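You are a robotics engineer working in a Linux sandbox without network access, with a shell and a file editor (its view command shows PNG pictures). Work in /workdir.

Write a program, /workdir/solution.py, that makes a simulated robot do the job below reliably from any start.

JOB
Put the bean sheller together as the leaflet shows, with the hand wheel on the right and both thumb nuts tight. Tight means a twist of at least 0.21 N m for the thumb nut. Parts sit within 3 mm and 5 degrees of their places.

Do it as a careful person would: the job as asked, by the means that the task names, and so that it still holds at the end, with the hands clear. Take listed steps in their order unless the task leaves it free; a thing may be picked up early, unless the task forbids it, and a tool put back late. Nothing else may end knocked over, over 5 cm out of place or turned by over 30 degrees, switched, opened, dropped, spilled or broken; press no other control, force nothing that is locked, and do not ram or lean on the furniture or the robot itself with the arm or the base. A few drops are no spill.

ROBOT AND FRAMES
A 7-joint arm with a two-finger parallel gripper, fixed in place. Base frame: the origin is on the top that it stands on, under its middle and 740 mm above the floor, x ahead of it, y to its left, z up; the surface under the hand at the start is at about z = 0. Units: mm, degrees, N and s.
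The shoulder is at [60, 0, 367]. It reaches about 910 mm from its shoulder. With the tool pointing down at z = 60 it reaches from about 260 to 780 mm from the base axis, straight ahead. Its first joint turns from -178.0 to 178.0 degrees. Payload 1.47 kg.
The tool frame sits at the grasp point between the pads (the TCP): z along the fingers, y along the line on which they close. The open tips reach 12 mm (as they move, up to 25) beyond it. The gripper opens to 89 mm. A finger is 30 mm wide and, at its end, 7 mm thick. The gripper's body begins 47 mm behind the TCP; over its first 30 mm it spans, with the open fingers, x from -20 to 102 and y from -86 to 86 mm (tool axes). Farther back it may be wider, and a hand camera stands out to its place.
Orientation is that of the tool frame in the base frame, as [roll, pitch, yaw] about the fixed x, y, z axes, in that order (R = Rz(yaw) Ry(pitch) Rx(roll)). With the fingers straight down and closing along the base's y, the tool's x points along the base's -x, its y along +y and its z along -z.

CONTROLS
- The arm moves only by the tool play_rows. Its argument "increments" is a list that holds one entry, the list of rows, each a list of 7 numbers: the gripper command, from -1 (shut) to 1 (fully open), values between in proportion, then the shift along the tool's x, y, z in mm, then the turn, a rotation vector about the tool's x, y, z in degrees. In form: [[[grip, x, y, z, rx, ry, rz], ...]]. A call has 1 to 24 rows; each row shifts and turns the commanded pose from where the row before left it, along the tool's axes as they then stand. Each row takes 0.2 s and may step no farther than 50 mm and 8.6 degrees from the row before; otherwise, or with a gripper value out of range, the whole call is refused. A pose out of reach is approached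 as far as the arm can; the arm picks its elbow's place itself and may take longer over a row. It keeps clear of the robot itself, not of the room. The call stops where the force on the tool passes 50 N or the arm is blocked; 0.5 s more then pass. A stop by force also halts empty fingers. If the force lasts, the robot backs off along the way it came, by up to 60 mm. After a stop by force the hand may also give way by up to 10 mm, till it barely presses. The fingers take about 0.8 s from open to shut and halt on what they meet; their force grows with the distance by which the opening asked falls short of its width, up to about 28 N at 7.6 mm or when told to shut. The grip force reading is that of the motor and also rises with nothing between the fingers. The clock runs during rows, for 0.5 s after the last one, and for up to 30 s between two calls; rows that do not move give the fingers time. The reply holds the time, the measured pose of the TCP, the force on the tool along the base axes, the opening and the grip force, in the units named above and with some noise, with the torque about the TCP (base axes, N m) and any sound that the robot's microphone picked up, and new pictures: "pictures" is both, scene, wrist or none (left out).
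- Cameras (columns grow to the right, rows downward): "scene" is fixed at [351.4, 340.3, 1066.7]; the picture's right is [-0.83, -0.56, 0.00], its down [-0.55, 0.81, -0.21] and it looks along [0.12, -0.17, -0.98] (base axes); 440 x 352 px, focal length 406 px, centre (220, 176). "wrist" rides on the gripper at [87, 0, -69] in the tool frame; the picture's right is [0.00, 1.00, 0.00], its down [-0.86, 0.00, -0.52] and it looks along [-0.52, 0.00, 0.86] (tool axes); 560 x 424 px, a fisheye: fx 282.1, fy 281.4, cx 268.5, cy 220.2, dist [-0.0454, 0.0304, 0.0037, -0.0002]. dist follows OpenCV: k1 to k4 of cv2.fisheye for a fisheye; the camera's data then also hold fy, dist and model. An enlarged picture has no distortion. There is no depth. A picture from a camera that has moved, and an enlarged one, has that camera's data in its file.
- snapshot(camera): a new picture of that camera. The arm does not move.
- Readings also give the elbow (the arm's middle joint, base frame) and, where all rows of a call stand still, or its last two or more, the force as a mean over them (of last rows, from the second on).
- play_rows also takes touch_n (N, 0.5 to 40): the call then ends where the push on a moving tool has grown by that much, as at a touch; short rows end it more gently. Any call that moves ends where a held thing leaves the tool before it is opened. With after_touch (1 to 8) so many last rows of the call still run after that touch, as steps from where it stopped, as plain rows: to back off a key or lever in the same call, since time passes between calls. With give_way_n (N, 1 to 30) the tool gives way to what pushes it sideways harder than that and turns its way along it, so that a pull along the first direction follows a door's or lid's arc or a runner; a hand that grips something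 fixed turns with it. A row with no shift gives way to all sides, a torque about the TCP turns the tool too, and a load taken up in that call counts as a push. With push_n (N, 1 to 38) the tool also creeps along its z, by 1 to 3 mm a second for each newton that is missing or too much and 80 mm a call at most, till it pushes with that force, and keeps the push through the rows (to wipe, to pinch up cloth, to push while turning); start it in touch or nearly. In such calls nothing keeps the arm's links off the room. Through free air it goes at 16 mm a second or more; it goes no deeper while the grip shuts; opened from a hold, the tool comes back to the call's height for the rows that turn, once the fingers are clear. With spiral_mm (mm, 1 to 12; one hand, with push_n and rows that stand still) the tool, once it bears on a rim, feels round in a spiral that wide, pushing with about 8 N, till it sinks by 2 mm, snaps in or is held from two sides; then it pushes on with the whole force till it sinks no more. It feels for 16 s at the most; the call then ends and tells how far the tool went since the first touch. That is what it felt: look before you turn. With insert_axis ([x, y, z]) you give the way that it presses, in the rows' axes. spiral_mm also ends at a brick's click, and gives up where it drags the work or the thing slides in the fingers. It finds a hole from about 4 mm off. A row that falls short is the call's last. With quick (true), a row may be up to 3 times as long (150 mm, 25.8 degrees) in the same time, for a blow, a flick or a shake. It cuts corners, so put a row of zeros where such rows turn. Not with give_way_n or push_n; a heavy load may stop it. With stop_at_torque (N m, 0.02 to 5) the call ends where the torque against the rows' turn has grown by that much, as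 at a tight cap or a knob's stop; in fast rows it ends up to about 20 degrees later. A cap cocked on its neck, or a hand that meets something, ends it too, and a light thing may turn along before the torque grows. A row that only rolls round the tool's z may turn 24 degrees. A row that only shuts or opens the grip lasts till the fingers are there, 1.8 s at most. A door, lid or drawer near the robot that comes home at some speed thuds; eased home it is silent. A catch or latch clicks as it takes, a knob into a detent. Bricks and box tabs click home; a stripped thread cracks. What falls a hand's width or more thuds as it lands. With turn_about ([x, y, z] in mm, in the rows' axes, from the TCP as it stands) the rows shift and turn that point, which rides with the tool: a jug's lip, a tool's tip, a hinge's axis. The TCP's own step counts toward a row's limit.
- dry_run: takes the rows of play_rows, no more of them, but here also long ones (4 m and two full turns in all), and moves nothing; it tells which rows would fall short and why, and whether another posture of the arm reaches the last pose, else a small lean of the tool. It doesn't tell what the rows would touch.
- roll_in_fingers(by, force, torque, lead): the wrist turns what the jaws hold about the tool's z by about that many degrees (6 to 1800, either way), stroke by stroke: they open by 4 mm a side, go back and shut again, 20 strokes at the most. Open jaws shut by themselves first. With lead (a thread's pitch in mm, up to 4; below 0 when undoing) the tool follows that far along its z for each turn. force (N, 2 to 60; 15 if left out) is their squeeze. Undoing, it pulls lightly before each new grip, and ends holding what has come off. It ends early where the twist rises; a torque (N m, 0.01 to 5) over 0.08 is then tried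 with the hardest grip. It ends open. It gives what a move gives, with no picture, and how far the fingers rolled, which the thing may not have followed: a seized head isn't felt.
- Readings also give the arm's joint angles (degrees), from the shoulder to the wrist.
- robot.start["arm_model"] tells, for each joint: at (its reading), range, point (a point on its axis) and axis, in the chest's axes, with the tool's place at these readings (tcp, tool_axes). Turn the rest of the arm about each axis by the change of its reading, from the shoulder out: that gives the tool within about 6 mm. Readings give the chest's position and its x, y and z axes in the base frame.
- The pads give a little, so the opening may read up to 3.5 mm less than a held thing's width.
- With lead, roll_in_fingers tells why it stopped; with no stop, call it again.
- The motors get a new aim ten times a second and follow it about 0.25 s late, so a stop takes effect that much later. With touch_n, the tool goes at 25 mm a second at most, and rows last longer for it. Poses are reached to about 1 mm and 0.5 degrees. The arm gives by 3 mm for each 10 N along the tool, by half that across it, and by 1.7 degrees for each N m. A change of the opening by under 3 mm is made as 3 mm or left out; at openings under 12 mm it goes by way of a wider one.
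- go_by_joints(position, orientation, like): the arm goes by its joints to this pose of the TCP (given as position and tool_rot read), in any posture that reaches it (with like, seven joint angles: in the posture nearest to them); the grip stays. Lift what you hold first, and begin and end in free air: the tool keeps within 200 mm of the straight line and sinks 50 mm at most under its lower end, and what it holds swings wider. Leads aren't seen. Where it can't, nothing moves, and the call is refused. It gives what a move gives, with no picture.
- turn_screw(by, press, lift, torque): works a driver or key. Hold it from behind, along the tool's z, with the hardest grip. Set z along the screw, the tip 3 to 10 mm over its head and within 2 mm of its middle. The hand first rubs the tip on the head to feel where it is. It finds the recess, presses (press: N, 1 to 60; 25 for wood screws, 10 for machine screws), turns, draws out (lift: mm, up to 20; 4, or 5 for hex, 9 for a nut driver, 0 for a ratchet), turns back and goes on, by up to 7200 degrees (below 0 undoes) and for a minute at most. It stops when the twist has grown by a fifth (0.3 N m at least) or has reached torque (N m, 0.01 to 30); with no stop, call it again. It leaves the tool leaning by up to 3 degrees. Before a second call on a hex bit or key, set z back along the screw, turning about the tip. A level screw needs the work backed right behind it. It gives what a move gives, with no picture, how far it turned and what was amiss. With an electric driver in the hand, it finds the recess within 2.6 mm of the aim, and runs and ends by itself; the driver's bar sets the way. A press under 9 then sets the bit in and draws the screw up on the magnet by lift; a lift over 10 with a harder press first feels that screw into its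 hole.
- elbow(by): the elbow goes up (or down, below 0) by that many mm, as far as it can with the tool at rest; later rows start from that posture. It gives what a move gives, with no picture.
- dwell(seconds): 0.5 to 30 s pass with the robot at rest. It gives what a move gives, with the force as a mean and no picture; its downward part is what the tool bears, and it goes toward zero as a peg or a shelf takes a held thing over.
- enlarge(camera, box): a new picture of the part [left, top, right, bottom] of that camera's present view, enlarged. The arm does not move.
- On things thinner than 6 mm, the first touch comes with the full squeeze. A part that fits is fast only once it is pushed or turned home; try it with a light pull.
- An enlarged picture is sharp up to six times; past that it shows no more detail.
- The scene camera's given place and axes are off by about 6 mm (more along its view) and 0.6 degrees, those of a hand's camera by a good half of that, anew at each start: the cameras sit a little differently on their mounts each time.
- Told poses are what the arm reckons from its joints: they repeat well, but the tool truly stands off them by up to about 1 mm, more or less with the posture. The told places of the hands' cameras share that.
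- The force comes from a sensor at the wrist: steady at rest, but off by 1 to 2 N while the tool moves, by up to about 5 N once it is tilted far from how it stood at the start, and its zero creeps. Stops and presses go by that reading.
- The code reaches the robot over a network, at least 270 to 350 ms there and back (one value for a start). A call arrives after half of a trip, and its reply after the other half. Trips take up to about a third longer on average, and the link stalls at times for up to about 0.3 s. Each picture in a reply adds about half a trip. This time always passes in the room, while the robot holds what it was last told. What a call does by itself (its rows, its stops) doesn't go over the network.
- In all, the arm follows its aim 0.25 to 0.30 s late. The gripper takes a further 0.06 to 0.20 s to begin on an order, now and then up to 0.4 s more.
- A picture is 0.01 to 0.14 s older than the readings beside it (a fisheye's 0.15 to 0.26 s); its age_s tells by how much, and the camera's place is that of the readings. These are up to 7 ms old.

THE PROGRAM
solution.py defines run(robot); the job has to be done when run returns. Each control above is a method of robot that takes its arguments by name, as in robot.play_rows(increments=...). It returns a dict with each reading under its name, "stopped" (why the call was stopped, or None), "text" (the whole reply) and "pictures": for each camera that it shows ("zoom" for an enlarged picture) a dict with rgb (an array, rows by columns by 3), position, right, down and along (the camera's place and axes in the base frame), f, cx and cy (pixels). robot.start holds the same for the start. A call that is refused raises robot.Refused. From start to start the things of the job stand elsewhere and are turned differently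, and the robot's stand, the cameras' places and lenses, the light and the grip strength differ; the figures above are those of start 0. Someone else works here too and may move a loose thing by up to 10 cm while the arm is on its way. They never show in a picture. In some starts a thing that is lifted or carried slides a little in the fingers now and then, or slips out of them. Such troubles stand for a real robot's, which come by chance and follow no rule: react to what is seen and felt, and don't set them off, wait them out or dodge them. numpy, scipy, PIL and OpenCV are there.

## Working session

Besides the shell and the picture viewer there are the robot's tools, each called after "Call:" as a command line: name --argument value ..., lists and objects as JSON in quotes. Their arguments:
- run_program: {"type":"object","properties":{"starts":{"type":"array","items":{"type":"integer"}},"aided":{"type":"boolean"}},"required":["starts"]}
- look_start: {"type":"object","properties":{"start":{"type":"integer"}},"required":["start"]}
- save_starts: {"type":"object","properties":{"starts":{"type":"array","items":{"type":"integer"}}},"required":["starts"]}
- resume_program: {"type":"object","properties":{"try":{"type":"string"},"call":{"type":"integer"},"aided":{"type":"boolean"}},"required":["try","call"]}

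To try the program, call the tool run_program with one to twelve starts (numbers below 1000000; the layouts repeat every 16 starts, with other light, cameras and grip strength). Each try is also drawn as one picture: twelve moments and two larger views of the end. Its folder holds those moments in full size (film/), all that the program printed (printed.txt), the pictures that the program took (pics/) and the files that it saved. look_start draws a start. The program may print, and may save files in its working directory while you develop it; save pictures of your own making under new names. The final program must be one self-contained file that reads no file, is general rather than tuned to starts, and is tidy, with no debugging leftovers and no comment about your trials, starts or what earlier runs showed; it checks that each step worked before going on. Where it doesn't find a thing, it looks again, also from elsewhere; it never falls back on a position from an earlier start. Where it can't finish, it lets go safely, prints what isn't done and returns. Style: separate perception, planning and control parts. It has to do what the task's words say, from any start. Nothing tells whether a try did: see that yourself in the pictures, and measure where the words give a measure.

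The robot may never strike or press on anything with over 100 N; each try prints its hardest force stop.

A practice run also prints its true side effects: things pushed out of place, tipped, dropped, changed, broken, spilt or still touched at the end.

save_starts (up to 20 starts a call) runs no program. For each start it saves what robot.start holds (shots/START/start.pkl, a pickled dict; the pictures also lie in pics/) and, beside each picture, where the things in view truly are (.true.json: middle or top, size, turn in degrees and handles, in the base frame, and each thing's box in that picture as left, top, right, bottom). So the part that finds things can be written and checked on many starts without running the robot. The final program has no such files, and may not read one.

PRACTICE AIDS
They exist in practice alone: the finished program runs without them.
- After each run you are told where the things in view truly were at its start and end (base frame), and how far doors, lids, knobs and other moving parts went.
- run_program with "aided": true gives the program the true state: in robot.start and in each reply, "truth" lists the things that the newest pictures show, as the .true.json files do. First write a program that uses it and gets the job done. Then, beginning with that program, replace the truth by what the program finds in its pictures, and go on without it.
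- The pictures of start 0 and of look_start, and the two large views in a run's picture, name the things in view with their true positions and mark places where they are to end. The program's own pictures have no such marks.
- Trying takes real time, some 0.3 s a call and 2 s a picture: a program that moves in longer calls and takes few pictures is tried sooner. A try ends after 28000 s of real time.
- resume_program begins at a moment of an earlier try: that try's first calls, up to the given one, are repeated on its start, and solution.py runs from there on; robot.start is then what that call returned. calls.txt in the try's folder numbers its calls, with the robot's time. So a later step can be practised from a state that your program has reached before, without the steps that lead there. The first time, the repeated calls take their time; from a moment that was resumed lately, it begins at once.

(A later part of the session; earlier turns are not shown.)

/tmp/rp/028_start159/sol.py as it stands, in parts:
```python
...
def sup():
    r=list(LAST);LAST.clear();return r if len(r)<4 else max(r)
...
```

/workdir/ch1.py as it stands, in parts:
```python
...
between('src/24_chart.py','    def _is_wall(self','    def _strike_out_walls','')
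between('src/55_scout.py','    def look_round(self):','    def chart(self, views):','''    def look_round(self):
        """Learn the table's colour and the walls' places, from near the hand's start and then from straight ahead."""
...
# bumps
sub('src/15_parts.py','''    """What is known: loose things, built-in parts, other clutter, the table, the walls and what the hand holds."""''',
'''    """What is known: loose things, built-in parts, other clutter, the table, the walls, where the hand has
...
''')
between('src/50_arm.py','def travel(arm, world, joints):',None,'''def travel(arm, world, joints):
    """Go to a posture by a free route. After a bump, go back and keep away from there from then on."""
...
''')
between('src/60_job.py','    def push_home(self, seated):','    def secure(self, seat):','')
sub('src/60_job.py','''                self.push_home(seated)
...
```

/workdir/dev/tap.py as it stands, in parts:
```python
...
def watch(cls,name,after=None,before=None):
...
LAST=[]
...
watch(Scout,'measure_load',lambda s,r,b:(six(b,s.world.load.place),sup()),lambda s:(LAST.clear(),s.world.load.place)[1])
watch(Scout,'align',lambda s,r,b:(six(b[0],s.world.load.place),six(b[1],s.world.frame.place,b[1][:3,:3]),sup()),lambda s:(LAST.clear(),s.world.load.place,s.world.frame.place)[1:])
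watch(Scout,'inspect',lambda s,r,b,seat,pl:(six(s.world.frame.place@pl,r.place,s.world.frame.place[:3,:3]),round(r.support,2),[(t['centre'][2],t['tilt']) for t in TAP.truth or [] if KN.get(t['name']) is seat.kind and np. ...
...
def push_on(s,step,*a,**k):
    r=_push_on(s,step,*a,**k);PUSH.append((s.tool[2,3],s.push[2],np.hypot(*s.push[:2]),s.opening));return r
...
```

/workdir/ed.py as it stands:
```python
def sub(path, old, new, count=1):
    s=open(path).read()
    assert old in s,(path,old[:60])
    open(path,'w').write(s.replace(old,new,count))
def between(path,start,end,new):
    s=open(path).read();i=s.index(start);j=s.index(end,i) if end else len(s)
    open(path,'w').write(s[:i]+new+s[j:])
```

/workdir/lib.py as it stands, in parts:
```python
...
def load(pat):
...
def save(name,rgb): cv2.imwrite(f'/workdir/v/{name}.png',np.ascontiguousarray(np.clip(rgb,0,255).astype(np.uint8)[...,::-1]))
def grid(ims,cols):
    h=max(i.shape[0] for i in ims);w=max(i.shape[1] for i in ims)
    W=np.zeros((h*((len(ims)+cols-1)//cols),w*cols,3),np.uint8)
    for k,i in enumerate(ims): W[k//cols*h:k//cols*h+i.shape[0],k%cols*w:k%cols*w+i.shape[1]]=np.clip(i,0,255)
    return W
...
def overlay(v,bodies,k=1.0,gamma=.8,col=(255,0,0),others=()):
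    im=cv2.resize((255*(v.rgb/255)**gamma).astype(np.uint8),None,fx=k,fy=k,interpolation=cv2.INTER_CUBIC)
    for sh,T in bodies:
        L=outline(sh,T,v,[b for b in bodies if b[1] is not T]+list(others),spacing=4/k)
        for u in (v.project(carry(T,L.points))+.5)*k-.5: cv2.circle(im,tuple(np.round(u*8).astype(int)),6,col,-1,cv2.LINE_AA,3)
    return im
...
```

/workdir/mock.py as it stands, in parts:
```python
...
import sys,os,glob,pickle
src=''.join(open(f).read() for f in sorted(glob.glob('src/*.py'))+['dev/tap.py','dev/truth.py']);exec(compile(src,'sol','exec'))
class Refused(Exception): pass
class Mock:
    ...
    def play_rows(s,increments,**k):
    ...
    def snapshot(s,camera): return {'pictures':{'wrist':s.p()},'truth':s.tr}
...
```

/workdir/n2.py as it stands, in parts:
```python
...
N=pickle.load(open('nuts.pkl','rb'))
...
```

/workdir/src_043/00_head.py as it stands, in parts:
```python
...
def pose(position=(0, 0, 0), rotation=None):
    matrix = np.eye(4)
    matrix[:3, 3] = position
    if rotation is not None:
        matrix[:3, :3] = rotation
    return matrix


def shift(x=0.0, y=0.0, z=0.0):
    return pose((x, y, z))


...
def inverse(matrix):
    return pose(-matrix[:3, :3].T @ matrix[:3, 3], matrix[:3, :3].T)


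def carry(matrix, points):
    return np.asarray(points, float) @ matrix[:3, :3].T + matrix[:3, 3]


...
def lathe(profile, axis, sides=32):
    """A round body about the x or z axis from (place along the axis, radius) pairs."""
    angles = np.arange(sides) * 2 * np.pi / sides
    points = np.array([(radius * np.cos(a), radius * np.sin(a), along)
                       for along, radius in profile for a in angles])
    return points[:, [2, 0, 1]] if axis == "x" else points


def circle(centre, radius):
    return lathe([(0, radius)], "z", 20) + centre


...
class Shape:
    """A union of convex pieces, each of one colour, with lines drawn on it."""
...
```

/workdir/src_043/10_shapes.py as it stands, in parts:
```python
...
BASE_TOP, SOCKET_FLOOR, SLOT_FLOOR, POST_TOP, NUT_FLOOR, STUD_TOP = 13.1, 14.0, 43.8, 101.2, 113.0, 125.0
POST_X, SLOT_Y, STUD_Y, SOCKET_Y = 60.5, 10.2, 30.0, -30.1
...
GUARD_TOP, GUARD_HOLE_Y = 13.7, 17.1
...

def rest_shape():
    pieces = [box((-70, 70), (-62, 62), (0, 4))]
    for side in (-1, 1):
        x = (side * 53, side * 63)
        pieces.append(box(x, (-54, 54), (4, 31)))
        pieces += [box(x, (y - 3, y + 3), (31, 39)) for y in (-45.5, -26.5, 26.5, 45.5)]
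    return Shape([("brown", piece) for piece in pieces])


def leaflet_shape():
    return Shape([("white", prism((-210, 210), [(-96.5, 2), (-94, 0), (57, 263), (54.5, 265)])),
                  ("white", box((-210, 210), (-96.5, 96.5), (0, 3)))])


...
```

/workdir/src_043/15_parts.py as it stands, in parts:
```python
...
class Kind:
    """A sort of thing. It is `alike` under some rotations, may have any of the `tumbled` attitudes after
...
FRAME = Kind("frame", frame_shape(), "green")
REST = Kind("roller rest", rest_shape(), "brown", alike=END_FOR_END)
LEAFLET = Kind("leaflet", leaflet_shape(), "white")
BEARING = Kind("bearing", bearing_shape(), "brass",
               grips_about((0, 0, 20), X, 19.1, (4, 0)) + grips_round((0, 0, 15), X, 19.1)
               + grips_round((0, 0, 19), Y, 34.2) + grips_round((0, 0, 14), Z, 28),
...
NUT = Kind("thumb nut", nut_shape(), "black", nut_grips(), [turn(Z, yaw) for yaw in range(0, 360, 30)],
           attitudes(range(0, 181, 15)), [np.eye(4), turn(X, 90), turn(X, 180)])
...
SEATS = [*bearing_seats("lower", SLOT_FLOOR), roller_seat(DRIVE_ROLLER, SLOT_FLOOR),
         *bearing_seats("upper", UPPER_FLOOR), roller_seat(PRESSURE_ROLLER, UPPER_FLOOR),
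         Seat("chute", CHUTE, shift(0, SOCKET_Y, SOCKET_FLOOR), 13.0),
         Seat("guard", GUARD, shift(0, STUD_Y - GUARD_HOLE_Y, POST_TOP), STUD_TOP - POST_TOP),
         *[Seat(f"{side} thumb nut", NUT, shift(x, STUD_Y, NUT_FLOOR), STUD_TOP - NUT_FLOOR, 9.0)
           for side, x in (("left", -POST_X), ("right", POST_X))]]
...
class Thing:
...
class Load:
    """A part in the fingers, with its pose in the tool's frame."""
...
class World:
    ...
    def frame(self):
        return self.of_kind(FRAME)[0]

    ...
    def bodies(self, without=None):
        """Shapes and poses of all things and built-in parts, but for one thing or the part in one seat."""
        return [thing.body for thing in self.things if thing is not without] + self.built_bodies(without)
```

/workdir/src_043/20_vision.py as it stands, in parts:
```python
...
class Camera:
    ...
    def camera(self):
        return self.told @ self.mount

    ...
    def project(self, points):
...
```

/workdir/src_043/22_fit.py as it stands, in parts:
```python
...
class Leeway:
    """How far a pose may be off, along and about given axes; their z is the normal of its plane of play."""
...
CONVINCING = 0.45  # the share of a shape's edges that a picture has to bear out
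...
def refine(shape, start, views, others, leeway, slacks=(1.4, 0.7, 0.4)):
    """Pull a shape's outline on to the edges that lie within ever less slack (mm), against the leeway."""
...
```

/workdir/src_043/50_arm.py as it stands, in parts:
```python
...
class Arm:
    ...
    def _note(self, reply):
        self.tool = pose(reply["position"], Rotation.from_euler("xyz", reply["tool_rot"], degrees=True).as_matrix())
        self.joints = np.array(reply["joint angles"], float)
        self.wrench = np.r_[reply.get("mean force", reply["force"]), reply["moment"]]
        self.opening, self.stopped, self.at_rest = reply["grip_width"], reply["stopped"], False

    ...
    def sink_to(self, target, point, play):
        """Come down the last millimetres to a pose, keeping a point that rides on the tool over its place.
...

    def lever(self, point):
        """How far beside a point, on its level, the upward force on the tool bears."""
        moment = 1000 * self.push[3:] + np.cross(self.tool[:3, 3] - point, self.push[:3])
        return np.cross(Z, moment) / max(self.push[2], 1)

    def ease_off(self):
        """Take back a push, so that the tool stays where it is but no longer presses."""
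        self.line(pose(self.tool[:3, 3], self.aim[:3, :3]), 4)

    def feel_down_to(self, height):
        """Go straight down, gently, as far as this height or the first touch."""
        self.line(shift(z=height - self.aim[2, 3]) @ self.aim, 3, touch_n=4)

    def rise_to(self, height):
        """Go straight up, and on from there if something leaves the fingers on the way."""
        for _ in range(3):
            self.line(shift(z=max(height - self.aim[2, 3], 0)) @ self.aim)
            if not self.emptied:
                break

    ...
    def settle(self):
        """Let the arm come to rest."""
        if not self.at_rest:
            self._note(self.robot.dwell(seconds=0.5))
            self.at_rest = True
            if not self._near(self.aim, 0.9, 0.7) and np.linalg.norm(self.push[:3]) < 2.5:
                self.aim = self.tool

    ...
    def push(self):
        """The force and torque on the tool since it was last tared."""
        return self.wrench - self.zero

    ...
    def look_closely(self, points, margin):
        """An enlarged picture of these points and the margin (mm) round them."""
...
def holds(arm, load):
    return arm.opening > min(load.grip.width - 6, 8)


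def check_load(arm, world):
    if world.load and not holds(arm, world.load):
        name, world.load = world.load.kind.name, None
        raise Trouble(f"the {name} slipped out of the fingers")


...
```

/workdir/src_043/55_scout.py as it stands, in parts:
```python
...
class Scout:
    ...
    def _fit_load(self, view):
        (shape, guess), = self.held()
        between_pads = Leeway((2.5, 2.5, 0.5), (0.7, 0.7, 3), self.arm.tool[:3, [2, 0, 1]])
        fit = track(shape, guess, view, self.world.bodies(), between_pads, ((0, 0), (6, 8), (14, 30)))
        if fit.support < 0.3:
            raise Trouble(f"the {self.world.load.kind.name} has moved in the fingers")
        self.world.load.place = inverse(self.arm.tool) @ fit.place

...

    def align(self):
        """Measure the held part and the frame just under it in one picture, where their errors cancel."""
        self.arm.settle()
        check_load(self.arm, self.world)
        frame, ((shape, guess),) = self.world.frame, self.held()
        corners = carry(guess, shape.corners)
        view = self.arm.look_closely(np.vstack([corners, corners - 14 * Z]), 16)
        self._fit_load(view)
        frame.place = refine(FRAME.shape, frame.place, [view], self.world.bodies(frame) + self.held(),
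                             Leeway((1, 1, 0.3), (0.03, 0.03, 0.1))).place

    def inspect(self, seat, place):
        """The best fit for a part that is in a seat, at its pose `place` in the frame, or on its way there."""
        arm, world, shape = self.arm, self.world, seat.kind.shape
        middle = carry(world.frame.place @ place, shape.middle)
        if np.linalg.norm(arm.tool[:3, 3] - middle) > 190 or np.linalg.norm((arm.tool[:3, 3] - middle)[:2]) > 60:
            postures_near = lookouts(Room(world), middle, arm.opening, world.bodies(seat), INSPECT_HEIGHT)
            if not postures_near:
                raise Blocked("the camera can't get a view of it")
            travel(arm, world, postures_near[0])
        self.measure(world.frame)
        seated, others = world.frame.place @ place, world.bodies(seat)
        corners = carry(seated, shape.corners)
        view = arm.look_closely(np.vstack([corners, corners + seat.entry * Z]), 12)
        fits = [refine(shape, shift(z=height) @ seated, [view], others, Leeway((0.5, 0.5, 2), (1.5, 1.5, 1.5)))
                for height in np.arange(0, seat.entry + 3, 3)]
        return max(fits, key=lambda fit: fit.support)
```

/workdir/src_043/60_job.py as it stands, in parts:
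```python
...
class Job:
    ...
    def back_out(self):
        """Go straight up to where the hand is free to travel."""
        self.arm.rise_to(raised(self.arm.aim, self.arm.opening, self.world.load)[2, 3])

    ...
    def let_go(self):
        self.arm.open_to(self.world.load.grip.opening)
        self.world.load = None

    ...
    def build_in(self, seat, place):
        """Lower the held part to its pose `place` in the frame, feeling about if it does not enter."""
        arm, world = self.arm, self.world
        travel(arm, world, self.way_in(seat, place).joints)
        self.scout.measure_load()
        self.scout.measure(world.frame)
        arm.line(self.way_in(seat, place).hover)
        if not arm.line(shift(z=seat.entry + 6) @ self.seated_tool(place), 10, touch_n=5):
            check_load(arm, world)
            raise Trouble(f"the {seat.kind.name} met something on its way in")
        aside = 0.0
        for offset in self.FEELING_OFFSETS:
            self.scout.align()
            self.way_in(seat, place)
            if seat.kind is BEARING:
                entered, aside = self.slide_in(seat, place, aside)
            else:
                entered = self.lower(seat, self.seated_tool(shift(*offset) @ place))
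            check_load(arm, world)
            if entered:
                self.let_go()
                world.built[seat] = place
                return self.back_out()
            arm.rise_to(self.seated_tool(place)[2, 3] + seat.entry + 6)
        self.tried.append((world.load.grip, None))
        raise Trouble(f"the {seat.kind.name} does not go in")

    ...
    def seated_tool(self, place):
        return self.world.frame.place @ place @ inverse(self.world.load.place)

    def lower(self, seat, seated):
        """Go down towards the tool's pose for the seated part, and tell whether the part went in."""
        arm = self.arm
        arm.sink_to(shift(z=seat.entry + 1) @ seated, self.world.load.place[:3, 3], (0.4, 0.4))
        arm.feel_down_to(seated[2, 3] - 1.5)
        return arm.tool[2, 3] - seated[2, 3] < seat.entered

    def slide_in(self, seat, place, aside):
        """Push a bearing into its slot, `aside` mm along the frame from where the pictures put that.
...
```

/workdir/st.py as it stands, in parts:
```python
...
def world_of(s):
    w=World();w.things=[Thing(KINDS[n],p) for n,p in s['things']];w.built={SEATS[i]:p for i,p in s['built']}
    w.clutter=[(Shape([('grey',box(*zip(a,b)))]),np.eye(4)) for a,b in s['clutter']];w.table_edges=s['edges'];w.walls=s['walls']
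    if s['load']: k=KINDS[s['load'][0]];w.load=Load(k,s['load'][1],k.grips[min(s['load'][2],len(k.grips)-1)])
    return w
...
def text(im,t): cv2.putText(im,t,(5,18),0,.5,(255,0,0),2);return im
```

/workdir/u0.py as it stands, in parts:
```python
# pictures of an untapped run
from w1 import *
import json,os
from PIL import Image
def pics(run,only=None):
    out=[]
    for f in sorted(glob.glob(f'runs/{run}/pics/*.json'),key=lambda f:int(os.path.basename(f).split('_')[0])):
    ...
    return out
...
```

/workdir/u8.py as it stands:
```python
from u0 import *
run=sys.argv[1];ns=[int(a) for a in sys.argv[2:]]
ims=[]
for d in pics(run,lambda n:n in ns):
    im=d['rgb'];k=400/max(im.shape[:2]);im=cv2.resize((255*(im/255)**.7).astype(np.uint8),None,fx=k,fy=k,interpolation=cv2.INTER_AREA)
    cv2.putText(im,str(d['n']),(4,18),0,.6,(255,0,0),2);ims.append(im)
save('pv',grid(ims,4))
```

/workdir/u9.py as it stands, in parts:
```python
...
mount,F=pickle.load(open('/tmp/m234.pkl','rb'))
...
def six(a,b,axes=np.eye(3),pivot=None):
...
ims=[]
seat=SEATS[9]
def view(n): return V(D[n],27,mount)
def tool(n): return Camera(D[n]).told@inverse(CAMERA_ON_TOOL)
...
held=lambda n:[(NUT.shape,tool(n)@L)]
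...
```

View /workdir/v/pv.png

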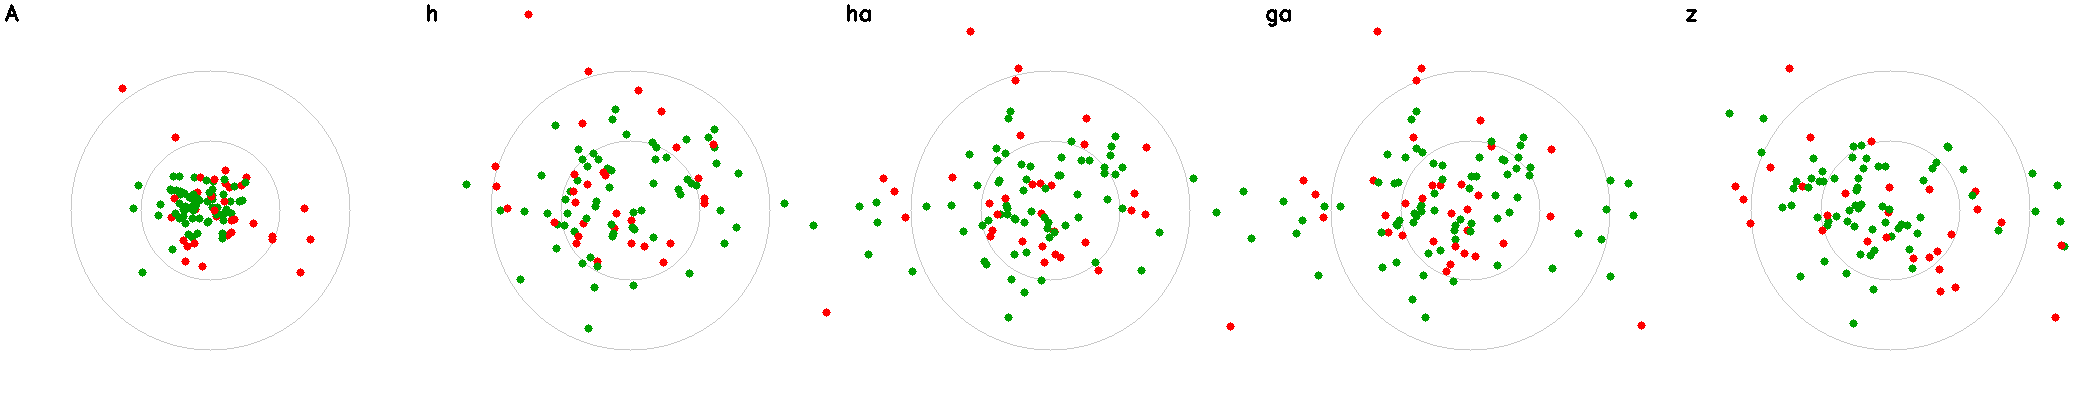

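```bash
cd /workdir; cat > n3.py <<'E'
from n2 import *
STUD=Shape([('steel',lathe([(POST_TOP+GUARD_TOP,3),(STUD_TOP-1,3),(STUD_TOP,2)],'z',24))])
def est2(a,which):
    w=world_of(a['after']);F=w.frame.place;nut=(a['end']@w.load.place)[:3,3]
    S=min((F@shift(x,STUD_Y) for x in (-POST_X,POST_X)),key=lambda p:np.linalg.norm((p[:3,3]-nut)[:2]))
    st,p=a['hload'] if which=='h' else (a['after'],a['pic'])
    v=view(p,st['mount']);o=[(NUT.shape,st['tool']@st['load'][1])]
    fit=refine(STUD,S,[v],o,Leeway((1.5,1.5,.1),(.01,.01,.01)),(2,1,.5,.3))
    return (nut-carry(fit.place,(0,0,STUD_TOP)))@a['end'][:3,:3]*[1,1,-1],fit,v,o
ok=np.array([a['ok'] for a in N]);im=np.full((420,840,3),255,np.uint8);ims=[]
for i,k in enumerate('ha'):
    E_=[est2(a,k) for a in N];r=np.array([e[0] for e in E_]);sup=np.array([e[1].support for e in E_]);g=sup>.4
    print(k,'fitted',g.sum(),len(g),'ok mean',r[ok&g].mean(0),'sd',r[ok&g].std(0),'| miss radius',np.sort(np.hypot(*r[~ok&g,:2].T)).round(1))
    c=np.array([210+420*i,210])
    for q in (1,2): cv2.circle(im,tuple(c),70*q,(200,200,200),1)
    for p,o,gg in zip(r,ok,g):
        if gg: cv2.circle(im,tuple((c+70*p[:2]).astype(int)),4,(0,160,0) if o else (255,0,0),-1)
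    if k=='h':
        for e in E_[::9]:
            o=overlay(e[2],[(STUD,e[1].place)],2,others=e[3]);u=(e[2].project(carry(e[1].place,(0,0,120)))*2).astype(int)
            o=np.pad(o,((300,300),(300,300),(0,0)));ims.append(o[max(u[1],-150)+160:max(u[1],-150)+440,u[0]+160:u[0]+440])
save('pv',np.vstack([np.pad(im,((0,0),(0,1680-840),(0,0))),grid(ims,6)]))
E
python3 n3.py
```

```text
h fitted 100 101 ok mean [-0.58 -0.02 -5.74] sd [1.2  0.29 0.86] | miss radius [0.4 0.4 0.4 0.5 0.5 0.5 0.6 0.6 0.8 0.8 0.8 0.9 1.  1.1 1.1 1.1 1.1 1.1 1.1 1.2 1.2 1.3 1.4 1.4 1.7 1.7 1.8 2.1 2.1 2.3 2.4 2.4]
a fitted 95 101 ok mean [-1.42 -0.02 -5.74] sd [0.43 0.2  0.85] | miss radius [0.4 0.6 0.6 0.6 0.6 0.7 0.8 0.8 0.9 1.  1.  1.  1.1 1.2 1.2 1.2 1.2 1.2 1.3 1.3 1.4 1.4 1.5 1.5 1.6 1.6 1.8 1.9 1.9 2.8]
```

View /workdir/v/pv.png

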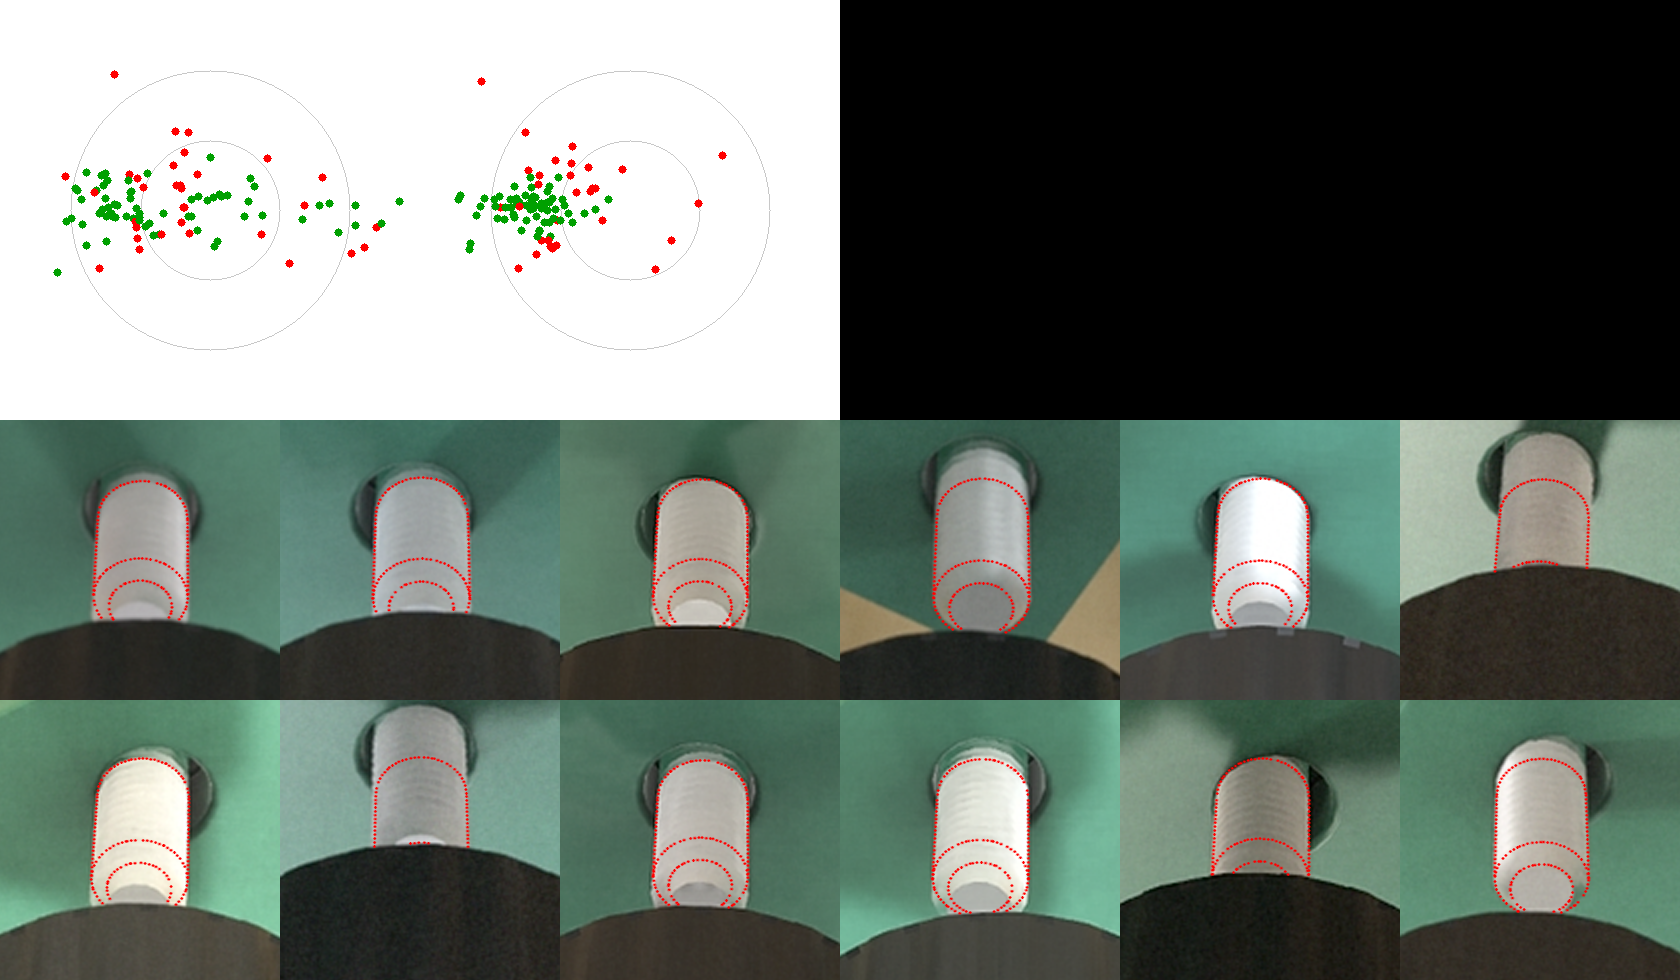

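```bash
cd /workdir; cat > n3.py <<'E'
from n2 import *
STUD=Shape([('steel',lathe([(0,3),(11,3),(12,2)],'z',24))])
def est2(a,sl):
    w=world_of(a['after']);F=world_of(a['before']).frame.place;nut=(a['end']@w.load.place)[:3,3]
    S=min((F@s.place for s in SEATS[8:]),key=lambda p:np.linalg.norm((p[:3,3]-nut)[:2]))
    st,p=(a['after'],a['pic'])
    v=view(p,st['mount']);o=[(NUT.shape,st['tool']@st['load'][1])]
    fit=refine(STUD,S,[v],o,Leeway((1.5,1.5,.1),(.01,.01,.01)),sl)
    return (nut-carry(fit.place,(0,0,12)))@a['end'][:3,:3]*[1,1,-1],fit,v,o
SL=[(1.4,.7,.4),(2,1,.5,.3),(2.5,1.4,.7,.4)]
ok=np.array([a['ok'] for a in N]);im=np.full((420,1680,3),255,np.uint8);ims=[]
for i,k in enumerate(SL):
    E_=[est2(a,k) for a in N];r=np.array([e[0] for e in E_]);sup=np.array([e[1].support for e in E_]);g=sup>.45
    print(k,'fitted',g.sum(),len(g),np.sort(sup)[:14].round(2),'ok mean',r[ok&g].mean(0),'sd',r[ok&g].std(0),'| miss radius',np.sort(np.hypot(*r[~ok&g,:2].T)).round(1))
    c=np.array([210+420*i,210])
    for q in (.5,1,2): cv2.circle(im,tuple(c),int(70*q),(200,200,200),1)
    for p,o,gg in zip(r,ok,g):
        if gg: cv2.circle(im,tuple((c+70*p[:2]).astype(int)),4,(0,160,0) if o else (255,0,0),-1)
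    if i==1:
        bad=list(np.argsort(sup)[:6])+list(np.argsort(-np.hypot(*r[:,:2].T)*(ok&g))[:6])
        for j in bad:
            e=E_[j];o=overlay(e[2],[(STUD,e[1].place)],2,others=e[3]);u=(e[2].project(carry(e[1].place,(0,0,3)))*2).astype(int)
            o=np.pad(o,((300,300),(300,300),(0,0)));ims.append(text(np.ascontiguousarray(o[max(u[1],-150)+160:max(u[1],-150)+440,u[0]+160:u[0]+440]),f"{N[j]['run'][2:]} {sup[j]:.2f} {r[j,0]:.1f} {r[j,1]:.1f}"))
save('pv',np.vstack([im,grid(ims,6)]))
E
python3 n3.py
cat >> u9.py <<'E'
STUD=Shape([('steel',lathe([(0,3),(11,3),(12,2)],'z',24))])
for n in (965,986,998,1009,1020,1031,1041,1057):
    S=w.frame.place@seat.place
    fit=refine(STUD,S,[view(n)],held(n),Leeway((1.5,1.5,.1),(.01,.01,.01)),(2,1,.5,.3));print(n,six(S,fit.place,F[:3,:3])[:2],round(fit.support,2))
E
cp v/pv.png v/pv2.png; python3 u9.py | tail -8
```

```text
(1.4, 0.7, 0.4) fitted 101 101 [0.79 0.83 0.84 0.85 0.87 0.88 0.89 0.89 0.9  0.9  0.9  0.91 0.91 0.91] ok mean [-0.46 -0.03 -5.75] sd [0.43 0.21 0.8 ] | miss radius [0.2 0.3 0.4 0.4 0.4 0.4 0.5 0.5 0.5 0.5 0.5 0.5 0.5 0.6 0.6 0.6 0.6 0.7 0.7 0.8 0.8 1.  1.  1.1 1.1 1.4 1.4 1.5 1.6 1.7 1.9 2. ]
(2, 1, 0.5, 0.3) fitted 101 101 [0.78 0.78 0.8  0.8  0.81 0.82 0.83 0.84 0.85 0.85 0.85 0.86 0.86 0.86] ok mean [-0.46 -0.03 -5.75] sd [0.45 0.21 0.8 ] | miss radius [0.2 0.3 0.4 0.4 0.4 0.4 0.5 0.5 0.5 0.5 0.5 0.5 0.6 0.6 0.6 0.6 0.6 0.6 0.7 0.8 0.8 1.  1.  1.1 1.1 1.4 1.4 1.4 1.6 1.7 1.9 2. ]
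(2.5, 1.4, 0.7, 0.4) fitted 101 101 [0.8  0.83 0.84 0.84 0.85 0.88 0.89 0.89 0.89 0.9  0.9  0.9  0.91 0.91] ok mean [-0.47 -0.03 -5.75] sd [0.45 0.21 0.8 ] | miss radius [0.2 0.3 0.4 0.4 0.4 0.4 0.5 0.5 0.5 0.5 0.5 0.5 0.5 0.6 0.6 0.6 0.6 0.7 0.7 0.8 0.8 1.  1.  1.1 1.1 1.4 1.4 1.5 1.6 1.7 1.9 2. ]
965 [-0.92  0.2 ] 0.9
986 [-0.95  0.11] 0.9
998 [-1.    0.02] 0.9
1009 [-0.45  0.34] 0.81
1020 [-1.09 -0.05] 0.87
1031 [-1.01  0.25] 0.91
1041 [-1.23  0.45] 0.9
1057 [-0.43  0.63] 0.7
```

View /workdir/v/pv2.png

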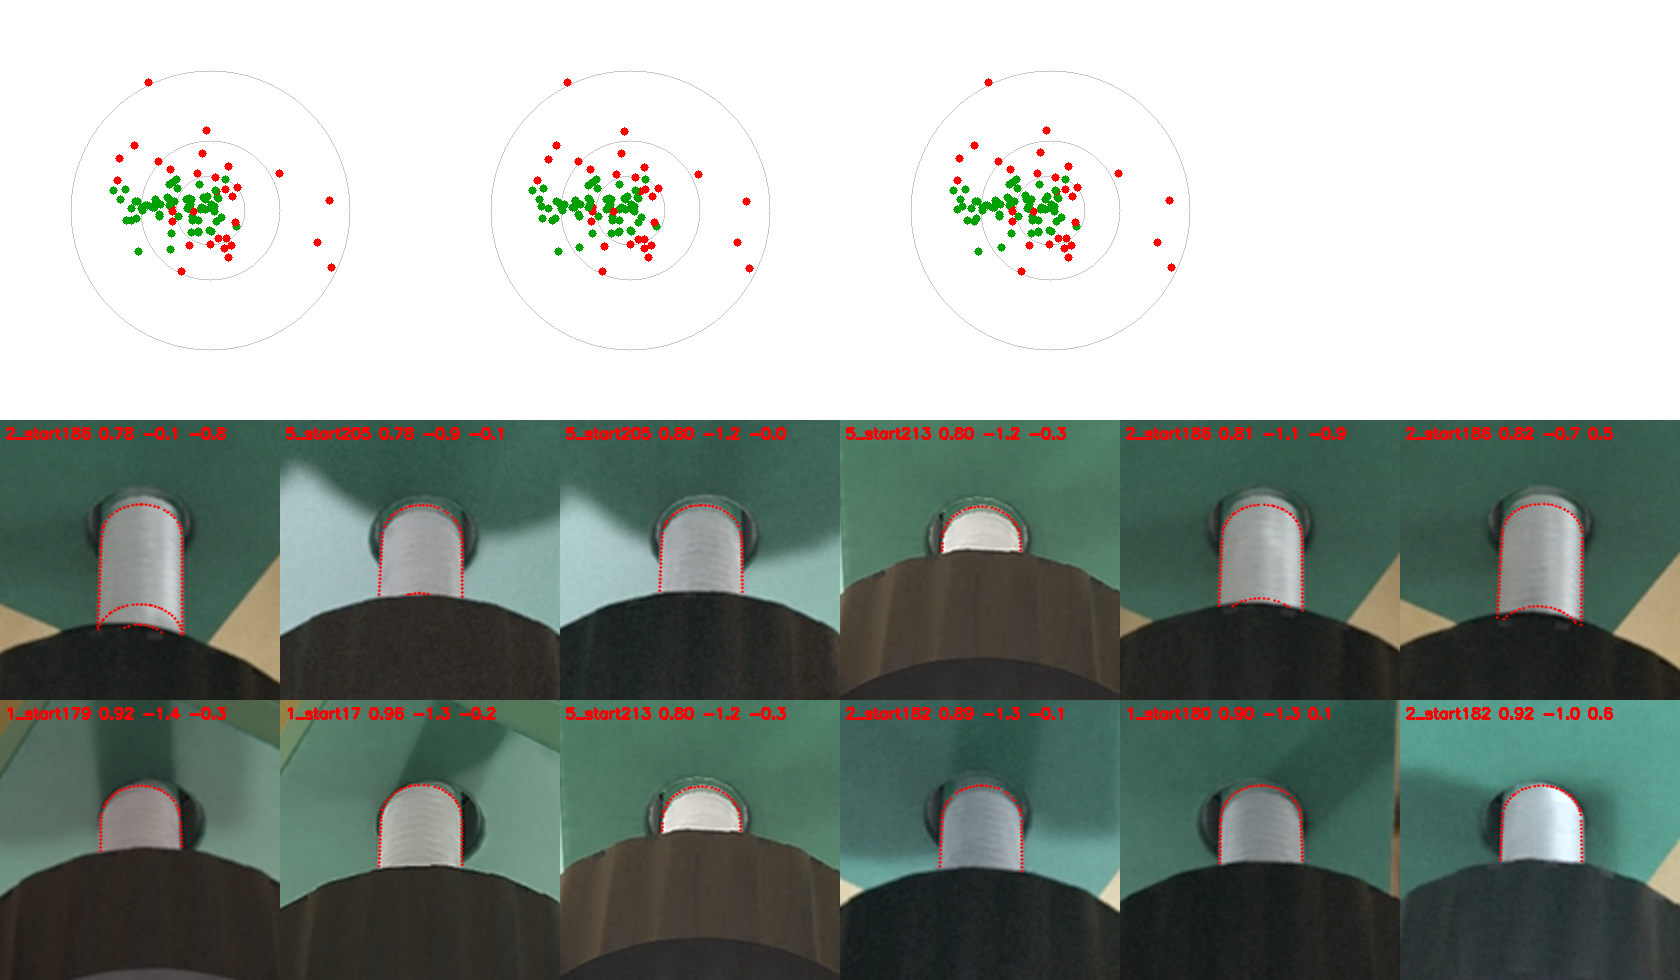

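```bash
cd /workdir; cat build.py; python3 - <<'E'
from ed import *
sub('src/15_parts.py','''LEAFLET = Kind("leaflet", leaflet_shape(), "white")
''','''LEAFLET = Kind("leaflet", leaflet_shape(), "white")
STUD = stud_shape()
''')
sub('src/10_shapes.py','''def rest_shape():''','''def stud_shape():
    """What shows of a stud over the guard, in the frame of the nut that belongs on it."""
    top = STUD_TOP - NUT_FLOOR
    return Shape([("steel", lathe([(-0.7, 3), (top - 1, 3), (top, 2)], "z", 24))])


def rest_shape():''')
between('src/55_scout.py','    def align(self):','    def inspect(self, seat, place):','''    def align(self, seat):
        """Measure the held part and the frame just under it in one picture, where their errors cancel.

        Under a nut the guard hides the frame, so there the stud stands for it.
        """
        self.arm.settle()
        check_load(self.arm, self.world)
        frame, ((shape, guess),) = self.world.frame, self.held()
        corners = carry(guess, shape.corners)
        view = self.arm.look_closely(np.vstack([corners, corners - 14 * Z]), 16)
        self._fit_load(view)
        if seat.kind is NUT:
            fit = refine(STUD, frame.place @ seat.place, [view], self.held(),
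                         Leeway((1.5, 1.5, 0.1), (0.01, 0.01, 0.01)), (2.5, 1.4, 0.7, 0.4))
            if fit.support > CONVINCING:
                frame.place = fit.place @ inverse(seat.place)
        else:
            frame.place = refine(FRAME.shape, frame.place, [view], self.world.bodies(frame) + self.held(),
                                 Leeway((1, 1, 0.3), (0.03, 0.03, 0.1))).place

''')
sub('src/60_job.py','self.scout.align()','self.scout.align(seat)')
sub('dev/tap.py',"watch(Scout,'align',lambda s,r,b:","watch(Scout,'align',lambda s,r,b,*_:")
sub('dev/tap.py',"lambda s:(LAST.clear(),s.world.load.place,s.world.frame.place)[1:])","lambda s,*_:(LAST.clear(),s.world.load.place,s.world.frame.place)[1:])")
E
grep -n "def align" -A26 src/55_scout.py | tail -8
python3 - <<'E'
import pickle,numpy as np
m,F=pickle.load(open('/tmp/m234.pkl','rb'))
open('/workdir/dev/nut1.py','w').write(f'''

np.set_printoptions(suppress=True,precision=2,linewidth=190)
def setup(robot):
    robot.start['pictures']=robot.snapshot(camera='wrist')['pictures']
    job=Job(robot);arm,w=job.arm,job.world
    arm.command=-1.0;arm.camera.mount=np.array({m.tolist()})
    w.things=[Thing(FRAME,np.array({F.tolist()})@shift(0,-1))]
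    for s in SEATS[:9]: w.built[s]=s.place
    w.load=Load(NUT,inverse(arm.tool)@pose(carry(arm.tool,(1.1,0,37.3))),NUT.grips[2])
    return job,arm,w,SEATS[9]
''')
E
cp dev/nut1.py dev/nut2.py; cat >> dev/nut2.py <<'E'
def run(robot):
    job,arm,w,seat=setup(robot);A=arm.tool[:3,:3]
    def where(): return (((arm.tool@w.load.place)[:3,3]-(w.frame.place@seat.place)[:3,3])@A*[1,1,-1]).round(1)
    for mode,offs in (('yield',[(0,0),(.6,0),(-.6,0),(1.2,0),(-1.2,0),(0,.7),(0,-.7),(0,1.3),(2,0)]),('spiral',[(1.3,0),(0,-1.3),(-1.5,1.5),(2.5,0)])):
        for o in offs:
            b=w.frame.place;job.scout.align(seat);seated=job.seated_tool(seat.place);T=seated@shift(*o)
            arm.sink_to(shift(z=seat.entry+1)@T,w.load.place[:3,3],(.25,.3));arm.feel_down_to(T[2,3]-1.5)
            print(mode,o,'align',(w.frame.place[:3,3]-b[:3,3])@A,'load',w.load.place[:3,3],w.load.place[:3,2],'touch',where(),arm.push[:3]@A)
            if where()[2]>8:
                if mode=='yield':
                    for i in range(6):
                        arm.push_on(1.5,.5,yielding=True);print('    ',where(),(arm.push[:3]@A).round(1),arm.stopped or '')
                        if arm.push[2]>14: break
                    arm.ease_off()
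                else:
                    r=robot.play_rows(increments=[[[-1.0,0,0,0,0,0,0]]*3],push_n=8,spiral_mm=3);arm._note(r);arm.aim=arm.tool
                    print('    ',where(),(arm.push[:3]@A).round(1),r['stopped'],'|',r['text'][:420].replace('\n',' ; '))
            if not holds(arm,w.load): print('lost');return
            arm.rise_to(seated[2,3]+seat.entry+6)
E
python3 build.py dev/nut2.py
```

```text
import sys,glob
files=sorted(glob.glob('src/*.py'))
extra=sys.argv[1:]
open('solution.py','w').write(''.join(open(f).read() for f in files+extra))
200-
201-    def inspect(self, seat, place):
202-        """The best fit for a part that is in a seat, at its pose `place` in the frame, or on its way there."""
203-        arm, world, shape = self.arm, self.world, seat.kind.shape
204-        middle = carry(world.frame.place @ place, shape.middle)
205-        if np.linalg.norm(arm.tool[:3, 3] - middle) > 190 or np.linalg.norm((arm.tool[:3, 3] - middle)[:2]) > 60:
206-            postures_near = lookouts(Room(world), middle, arm.opening, world.bodies(seat), INSPECT_HEIGHT)
207-            if not postures_near:
```

Call:
resume_program --try "042_start234" --call 900

```text
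start 234: the program ran to its end; ended at 1458 s after 63 calls; force stops 0; side effects: sh nut1 is still touched; picture: runs/044_start234/film.png
truly, at the start (base frame, mm): sheller frame middle [396.0, 130.0, 63.0], turned 36.0 degrees; roller bearing middle [607.0, 164.0, 14.0], turned 172.0 degrees; roller bearing middle [596.0, 74.0, 14.0], turned 104.0 degrees; roller bearing middle [641.0, 236.0, 14.0], turned 147.0 degrees; roller bearing middle [689.0, 320.0, 14.0], turned 105.0 degrees; drive roller middle [251.0, -24.0, 36.0], turned -165.0 degrees; pressure roller middle [278.0, -92.0, 36.0], turned -165.0 degrees; feed chute middle [545.0, 218.0, 37.0], turned 35.0 degrees; finger guard middle [800.0, 312.0, 18.0], turned 27.0 degrees; thumb nut middle [435.0, -114.0, 9.0], turned -145.0 degrees; thumb nut middle [449.0, -294.0, 9.0], turned -15.0 degrees; roller rest middle [268.0, -56.0, 20.0], turned -165.0 degrees
truly, at the end (base frame, mm): sheller frame middle [392.0, 132.0, 63.0], turned 39.0 degrees; roller bearing middle [339.0, 102.0, 58.0], turned 39.0 degrees; roller bearing middle [433.0, 178.0, 58.0], turned 39.0 degrees; drive roller middle [391.0, 145.0, 63.0], turned 39.0 degrees; feed chute middle [411.0, 108.0, 51.0], turned 39.0 degrees; finger guard middle [384.0, 141.0, 119.0], turned 39.0 degrees; thumb nut middle [327.0, 117.0, 122.0], turned 70.0 degrees; thumb nut middle [421.0, 193.0, 128.0], turned 149.0 degrees; roller rest middle [269.0, -57.0, 20.0], turned -165.0 degrees; sheller leaflet middle [658.0, -77.0, 133.0], turned -135.0 degrees
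yield (0, 0) align [ 0.2   0.07 -0.  ] load [ 0.88 -0.02 37.19] [-0.01 -0.   -1.  ] touch [-0.5  0.   7. ] [-0.01 -0.09 -0.73]
yield (0.6, 0) align [-0.51  2.99 -0.01] load [ 1.04 -0.2  37.45] [-0.    0.01 -1.  ] touch [ 0.3 -0.6  6.9] [ 0.22 -0.01 -0.85]
yield (-0.6, 0) align [ 0.28  1.49 -0.01] load [ 0.76 -0.31 37.85] [ 0.    0.02 -1.  ] touch [-0.6  0.2  6.8] [ 0.04 -0.04 -0.75]
yield (1.2, 0) align [0. 0. 0.] load [ 0.75 -0.83 38.29] [ 0.    0.02 -1.  ] touch [ 0.7 -0.2  9.3] [  4.44  -0.06 -16.48]
     [ 0.5 -0.4  9.3] [  4.7   1.8 -21. ] 
lost
```

```bash
cd /workdir; cp dev/nut1.py dev/nut2.py; cat >> dev/nut2.py <<'E'
def run(robot):
    job,arm,w,seat=setup(robot);A=arm.tool[:3,:3]
    def where(): return (((arm.tool@w.load.place)[:3,3]-(w.frame.place@seat.place)[:3,3])@A*[1,1,-1]).round(1)
    for mode,offs in (('yield',[(0,2.2),(-2.2,0),(1.6,0),(0,-1.5),(0,1.1),(1.0,0),(0,-.7)]),):
        for o in offs:
            b=w.frame.place;job.scout.align(seat);seated=job.seated_tool(seat.place);T=seated@shift(*o)
            arm.sink_to(shift(z=seat.entry+1)@T,w.load.place[:3,3],(.25,.3));arm.feel_down_to(T[2,3]-1.5)
            print(mode,o,'align',(w.frame.place[:3,3]-b[:3,3])@A,'load',w.load.place[:3,3],w.load.place[:3,2],'touch',where(),arm.push[:3]@A)
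            if where()[2]>8:
                for i in range(6):
                    arm.push_on(1.5,.5,yielding=True);print('    ',where(),(arm.push[:3]@A).round(1),arm.stopped or '')
                    if arm.push[2]>10: break
                arm.ease_off()
            if not holds(arm,w.load): print('lost');return
            if where()[2]<8.5: print('entered');job.let_go();job.back_out();return
            arm.rise_to(seated[2,3]+seat.entry+6)
E
python3 build.py dev/nut2.py
```

```text
(no output)
```

Call:
resume_program --try "042_start234" --call 900

```text
start 234: the program ran to its end; ended at 1421 s after 30 calls; force stops 0; side effects: none; picture: runs/045_start234/film.png
truly, at the start (base frame, mm): sheller frame middle [396.0, 130.0, 63.0], turned 36.0 degrees; roller bearing middle [607.0, 164.0, 14.0], turned 172.0 degrees; roller bearing middle [596.0, 74.0, 14.0], turned 104.0 degrees; roller bearing middle [641.0, 236.0, 14.0], turned 147.0 degrees; roller bearing middle [689.0, 320.0, 14.0], turned 105.0 degrees; drive roller middle [251.0, -24.0, 36.0], turned -165.0 degrees; pressure roller middle [278.0, -92.0, 36.0], turned -165.0 degrees; feed chute middle [545.0, 218.0, 37.0], turned 35.0 degrees; finger guard middle [800.0, 312.0, 18.0], turned 27.0 degrees; thumb nut middle [435.0, -114.0, 9.0], turned -145.0 degrees; thumb nut middle [449.0, -294.0, 9.0], turned -15.0 degrees; roller rest middle [268.0, -56.0, 20.0], turned -165.0 degrees
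truly, at the end (base frame, mm): sheller frame middle [396.0, 130.0, 63.0], turned 36.0 degrees; roller bearing middle [342.0, 103.0, 58.0], turned 36.0 degrees; roller bearing middle [439.0, 174.0, 58.0], turned 36.0 degrees; drive roller middle [396.0, 143.0, 63.0], turned 36.0 degrees; feed chute middle [414.0, 106.0, 51.0], turned 36.0 degrees; finger guard middle [389.0, 140.0, 119.0], turned 36.0 degrees; thumb nut middle [331.0, 119.0, 122.0], turned 68.0 degrees; thumb nut middle [427.0, 190.0, 128.0], turned 149.0 degrees; roller rest middle [269.0, -57.0, 20.0], turned -165.0 degrees; sheller leaflet middle [658.0, -77.0, 133.0], turned -135.0 degrees
yield (0, 2.2) align [ 0.5   0.04 -0.  ] load [ 0.94 -0.04 37.51] [-0.01 -0.01 -1.  ] touch [ 1.2  2.  12.5] [ 0.42 -0.02 -0.45]
     [ 1.   1.7 12.5] [ 0.3  0.5 -2.6] 
     [ 0.2  1.  11.4] [-0.3 -1.  -3.3] 
     [-0.1  0.6 11. ] [-1.2 -0.7 -4.8] 
     [-0.2  0.   9.8] [-3.2 -4.2 -1.7] 
     [-0.7 -0.   7. ] [-1.8 -2.3 -1.5] 
     [-0.7  0.   7. ] [-0.8  0.  -6. ] 
entered
```

```bash
cd /workdir; python3 - <<'E'
from ed import *
sub('src/50_arm.py','''    def lever(self, point):''','''    def coax_down_to(self, height):
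        """Push lightly and give way sideways, so that a chamfer can guide the held part down to this height."""
        for _ in range(8):
            if self.tool[2, 3] < height or self.push[2] > 10 or not self.push_on(1.5, 0.5, yielding=True):
                break
        self.ease_off()

    def lever(self, point):''')
sub('src/60_job.py','''        arm.feel_down_to(seated[2, 3] - 1.5)
        return''','''        arm.feel_down_to(seated[2, 3] - 1.5)
        if seat.kind is NUT:
            arm.coax_down_to(seated[2, 3] + seat.entered - 1)
        return''')
E
python3 build.py; python3 -c "import solution"; diff final_043.py solution.py | head -80; python3 u8.py 042_start238 381 384 413 432 433 461 462 511 537 538 587 614 615; python3 u2.py 042_start238 560 680 | fold -w 250
```

```text
242a243,248
> def stud_shape():
>     """What shows of a stud over the guard, in the frame of the nut that belongs on it."""
>     top = STUD_TOP - NUT_FLOOR
>     return Shape([("steel", lathe([(-0.7, 3), (top - 1, 3), (top, 2)], "z", 24))])
> 
> 
393a400
> STUD = stud_shape()
1809a1817,1823
>     def coax_down_to(self, height):
>         """Push lightly and give way sideways, so that a chamfer can guide the held part down to this height."""
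>         for _ in range(8):
>             if self.tool[2, 3] < height or self.push[2] > 10 or not self.push_on(1.5, 0.5, yielding=True):
>                 break
>         self.ease_off()
> 
2108,2109c2122,2126
<     def align(self):
<         """Measure the held part and the frame just under it in one picture, where their errors cancel."""
---
>     def align(self, seat):
>         """Measure the held part and the frame just under it in one picture, where their errors cancel.
> 
>         Under a nut the guard hides the frame, so there the stud stands for it.
>         """
2116,2117c2133,2140
<         frame.place = refine(FRAME.shape, frame.place, [view], self.world.bodies(frame) + self.held(),
<                              Leeway((1, 1, 0.3), (0.03, 0.03, 0.1))).place
---
>         if seat.kind is NUT:
>             fit = refine(STUD, frame.place @ seat.place, [view], self.held(),
>                          Leeway((1.5, 1.5, 0.1), (0.01, 0.01, 0.01)), (2.5, 1.4, 0.7, 0.4))
>             if fit.support > CONVINCING:
>                 frame.place = fit.place @ inverse(seat.place)
>         else:
>             frame.place = refine(FRAME.shape, frame.place, [view], self.world.bodies(frame) + self.held(),
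>                                  Leeway((1, 1, 0.3), (0.03, 0.03, 0.1))).place
2277c2300
<             self.scout.align()
---
>             self.scout.align(seat)
2305a2329,2330
>         if seat.kind is NUT:
>             arm.coax_down_to(seated[2, 3] + seat.entered - 1)
560:enla1.1[615 [419, 191, 230]] 561:play1.8 562:go_b2.3 563:dwel1.4 564:snap0.4[619 [404, 240, 468]] 565:go_b3.6 566:dwel1.4 567:snap0.3[622 [340, 104, 468]] 568:go_b6.0 569:dwel1.4 570:snap0.3[625 [254, 228, 468]] 571:go_b3.3 572:go_b3.2 573:dwel1.
4 574:snap0.4[629 [119, 385, 469]] 575:go_b1.7 576:dwel1.5 577:snap0.3[632 [272, 329, 468]] 578:go_b2.6 579:dwel1.3 580:snap0.4[635 [386, 214, 468]] 581:go_b1.7 582:dwel1.4 583:snap0.3[639 [444, 63, 468]] 584:go_b2.5 585:dwel1.3 586:snap0.4[642 [438,
 -99, 467]] 587:go_b1.7 588:dwel1.4 589:snap0.3[645 [364, -243, 469]] 590:go_b2.6 591:dwel1.3 592:snap0.4[648 [239, -346, 468]] 593:go_b1.7 594:dwel1.3 595:snap0.4[651 [82, -388, 468]] 596:go_b1.9 597:dwel1.4 598:snap0.3[654 [-78, -363, 468]] 599:go_
b5.5 600:go_b2.0 601:go_b2.8 602:dwel1.3 603:enla0.3[659 [392, 305, 398]] 604:go_b6.1 605:dwel1.3 606:enla0.4[662 [341, 105, 283]] 607:enla0.9[663 [341, 105, 283]] 608:go_b4.6 609:play1.4 610:play2.0 611:play1.2 612:dwel1.3 613:play1.1 614:play1.1 61
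5:play1.1 616:play1.1 617:play1.1 618:play1.1 619:play3.0 620:play1.2 621:play1.3 622:play2.5 623:play2.1 624:play1.1 625:play1.3 626:play1.5 627:play1.2 628:dwel1.4 629:enla0.4[686 [419, 192, 232]] 630:enla0.8[687 [419, 192, 232]] 631:go_b3.4 632:pl
ay1.2 633:dwel1.4 634:enla0.3[691 [277, -98, 256]] 635:play2.1 636:dwel1.3 637:enla0.4[694 [276, -99, 196]] 638:play4.1 639:play1.4 640:play1.4 641:play2.1 642:dwel1.4 643:enla0.3[700 [275, -99, 257]] 644:play1.6 645:go_b2.2 646:dwel1.3 647:enla0.4[7
05 [332, 148, 257]] 648:enla0.9[706 [332, 148, 257]] 649:play1.5 650:play4.0 651:dwel1.3 652:enla0.5[710 [332, 147, 180]] 653:play1.7 654:dwel1.4 655:play1.0 656:play1.1 657:play1.1 658:play1.1 659:play1.1 660:play2.8 661:play1.5 662:play1.5 663:dwel
1.4 664:enla0.3[722 [332, 147, 231]] 665:enla0.8[723 [332, 147, 231]] 666:go_b4.6 667:play1.1 668:dwel1.3 669:enla0.4[727 [474, 281, 262]] 670:play1.6 671:dwel1.4 672:enla0.4[730 [483, 288, 196]] 673:play4.1 674:play1.5 675:play1.5 676:play1.9 677:dw
el1.4 678:enla0.4[736 [473, 282, 262]] 679:play1.2 680:go_b3.9
```

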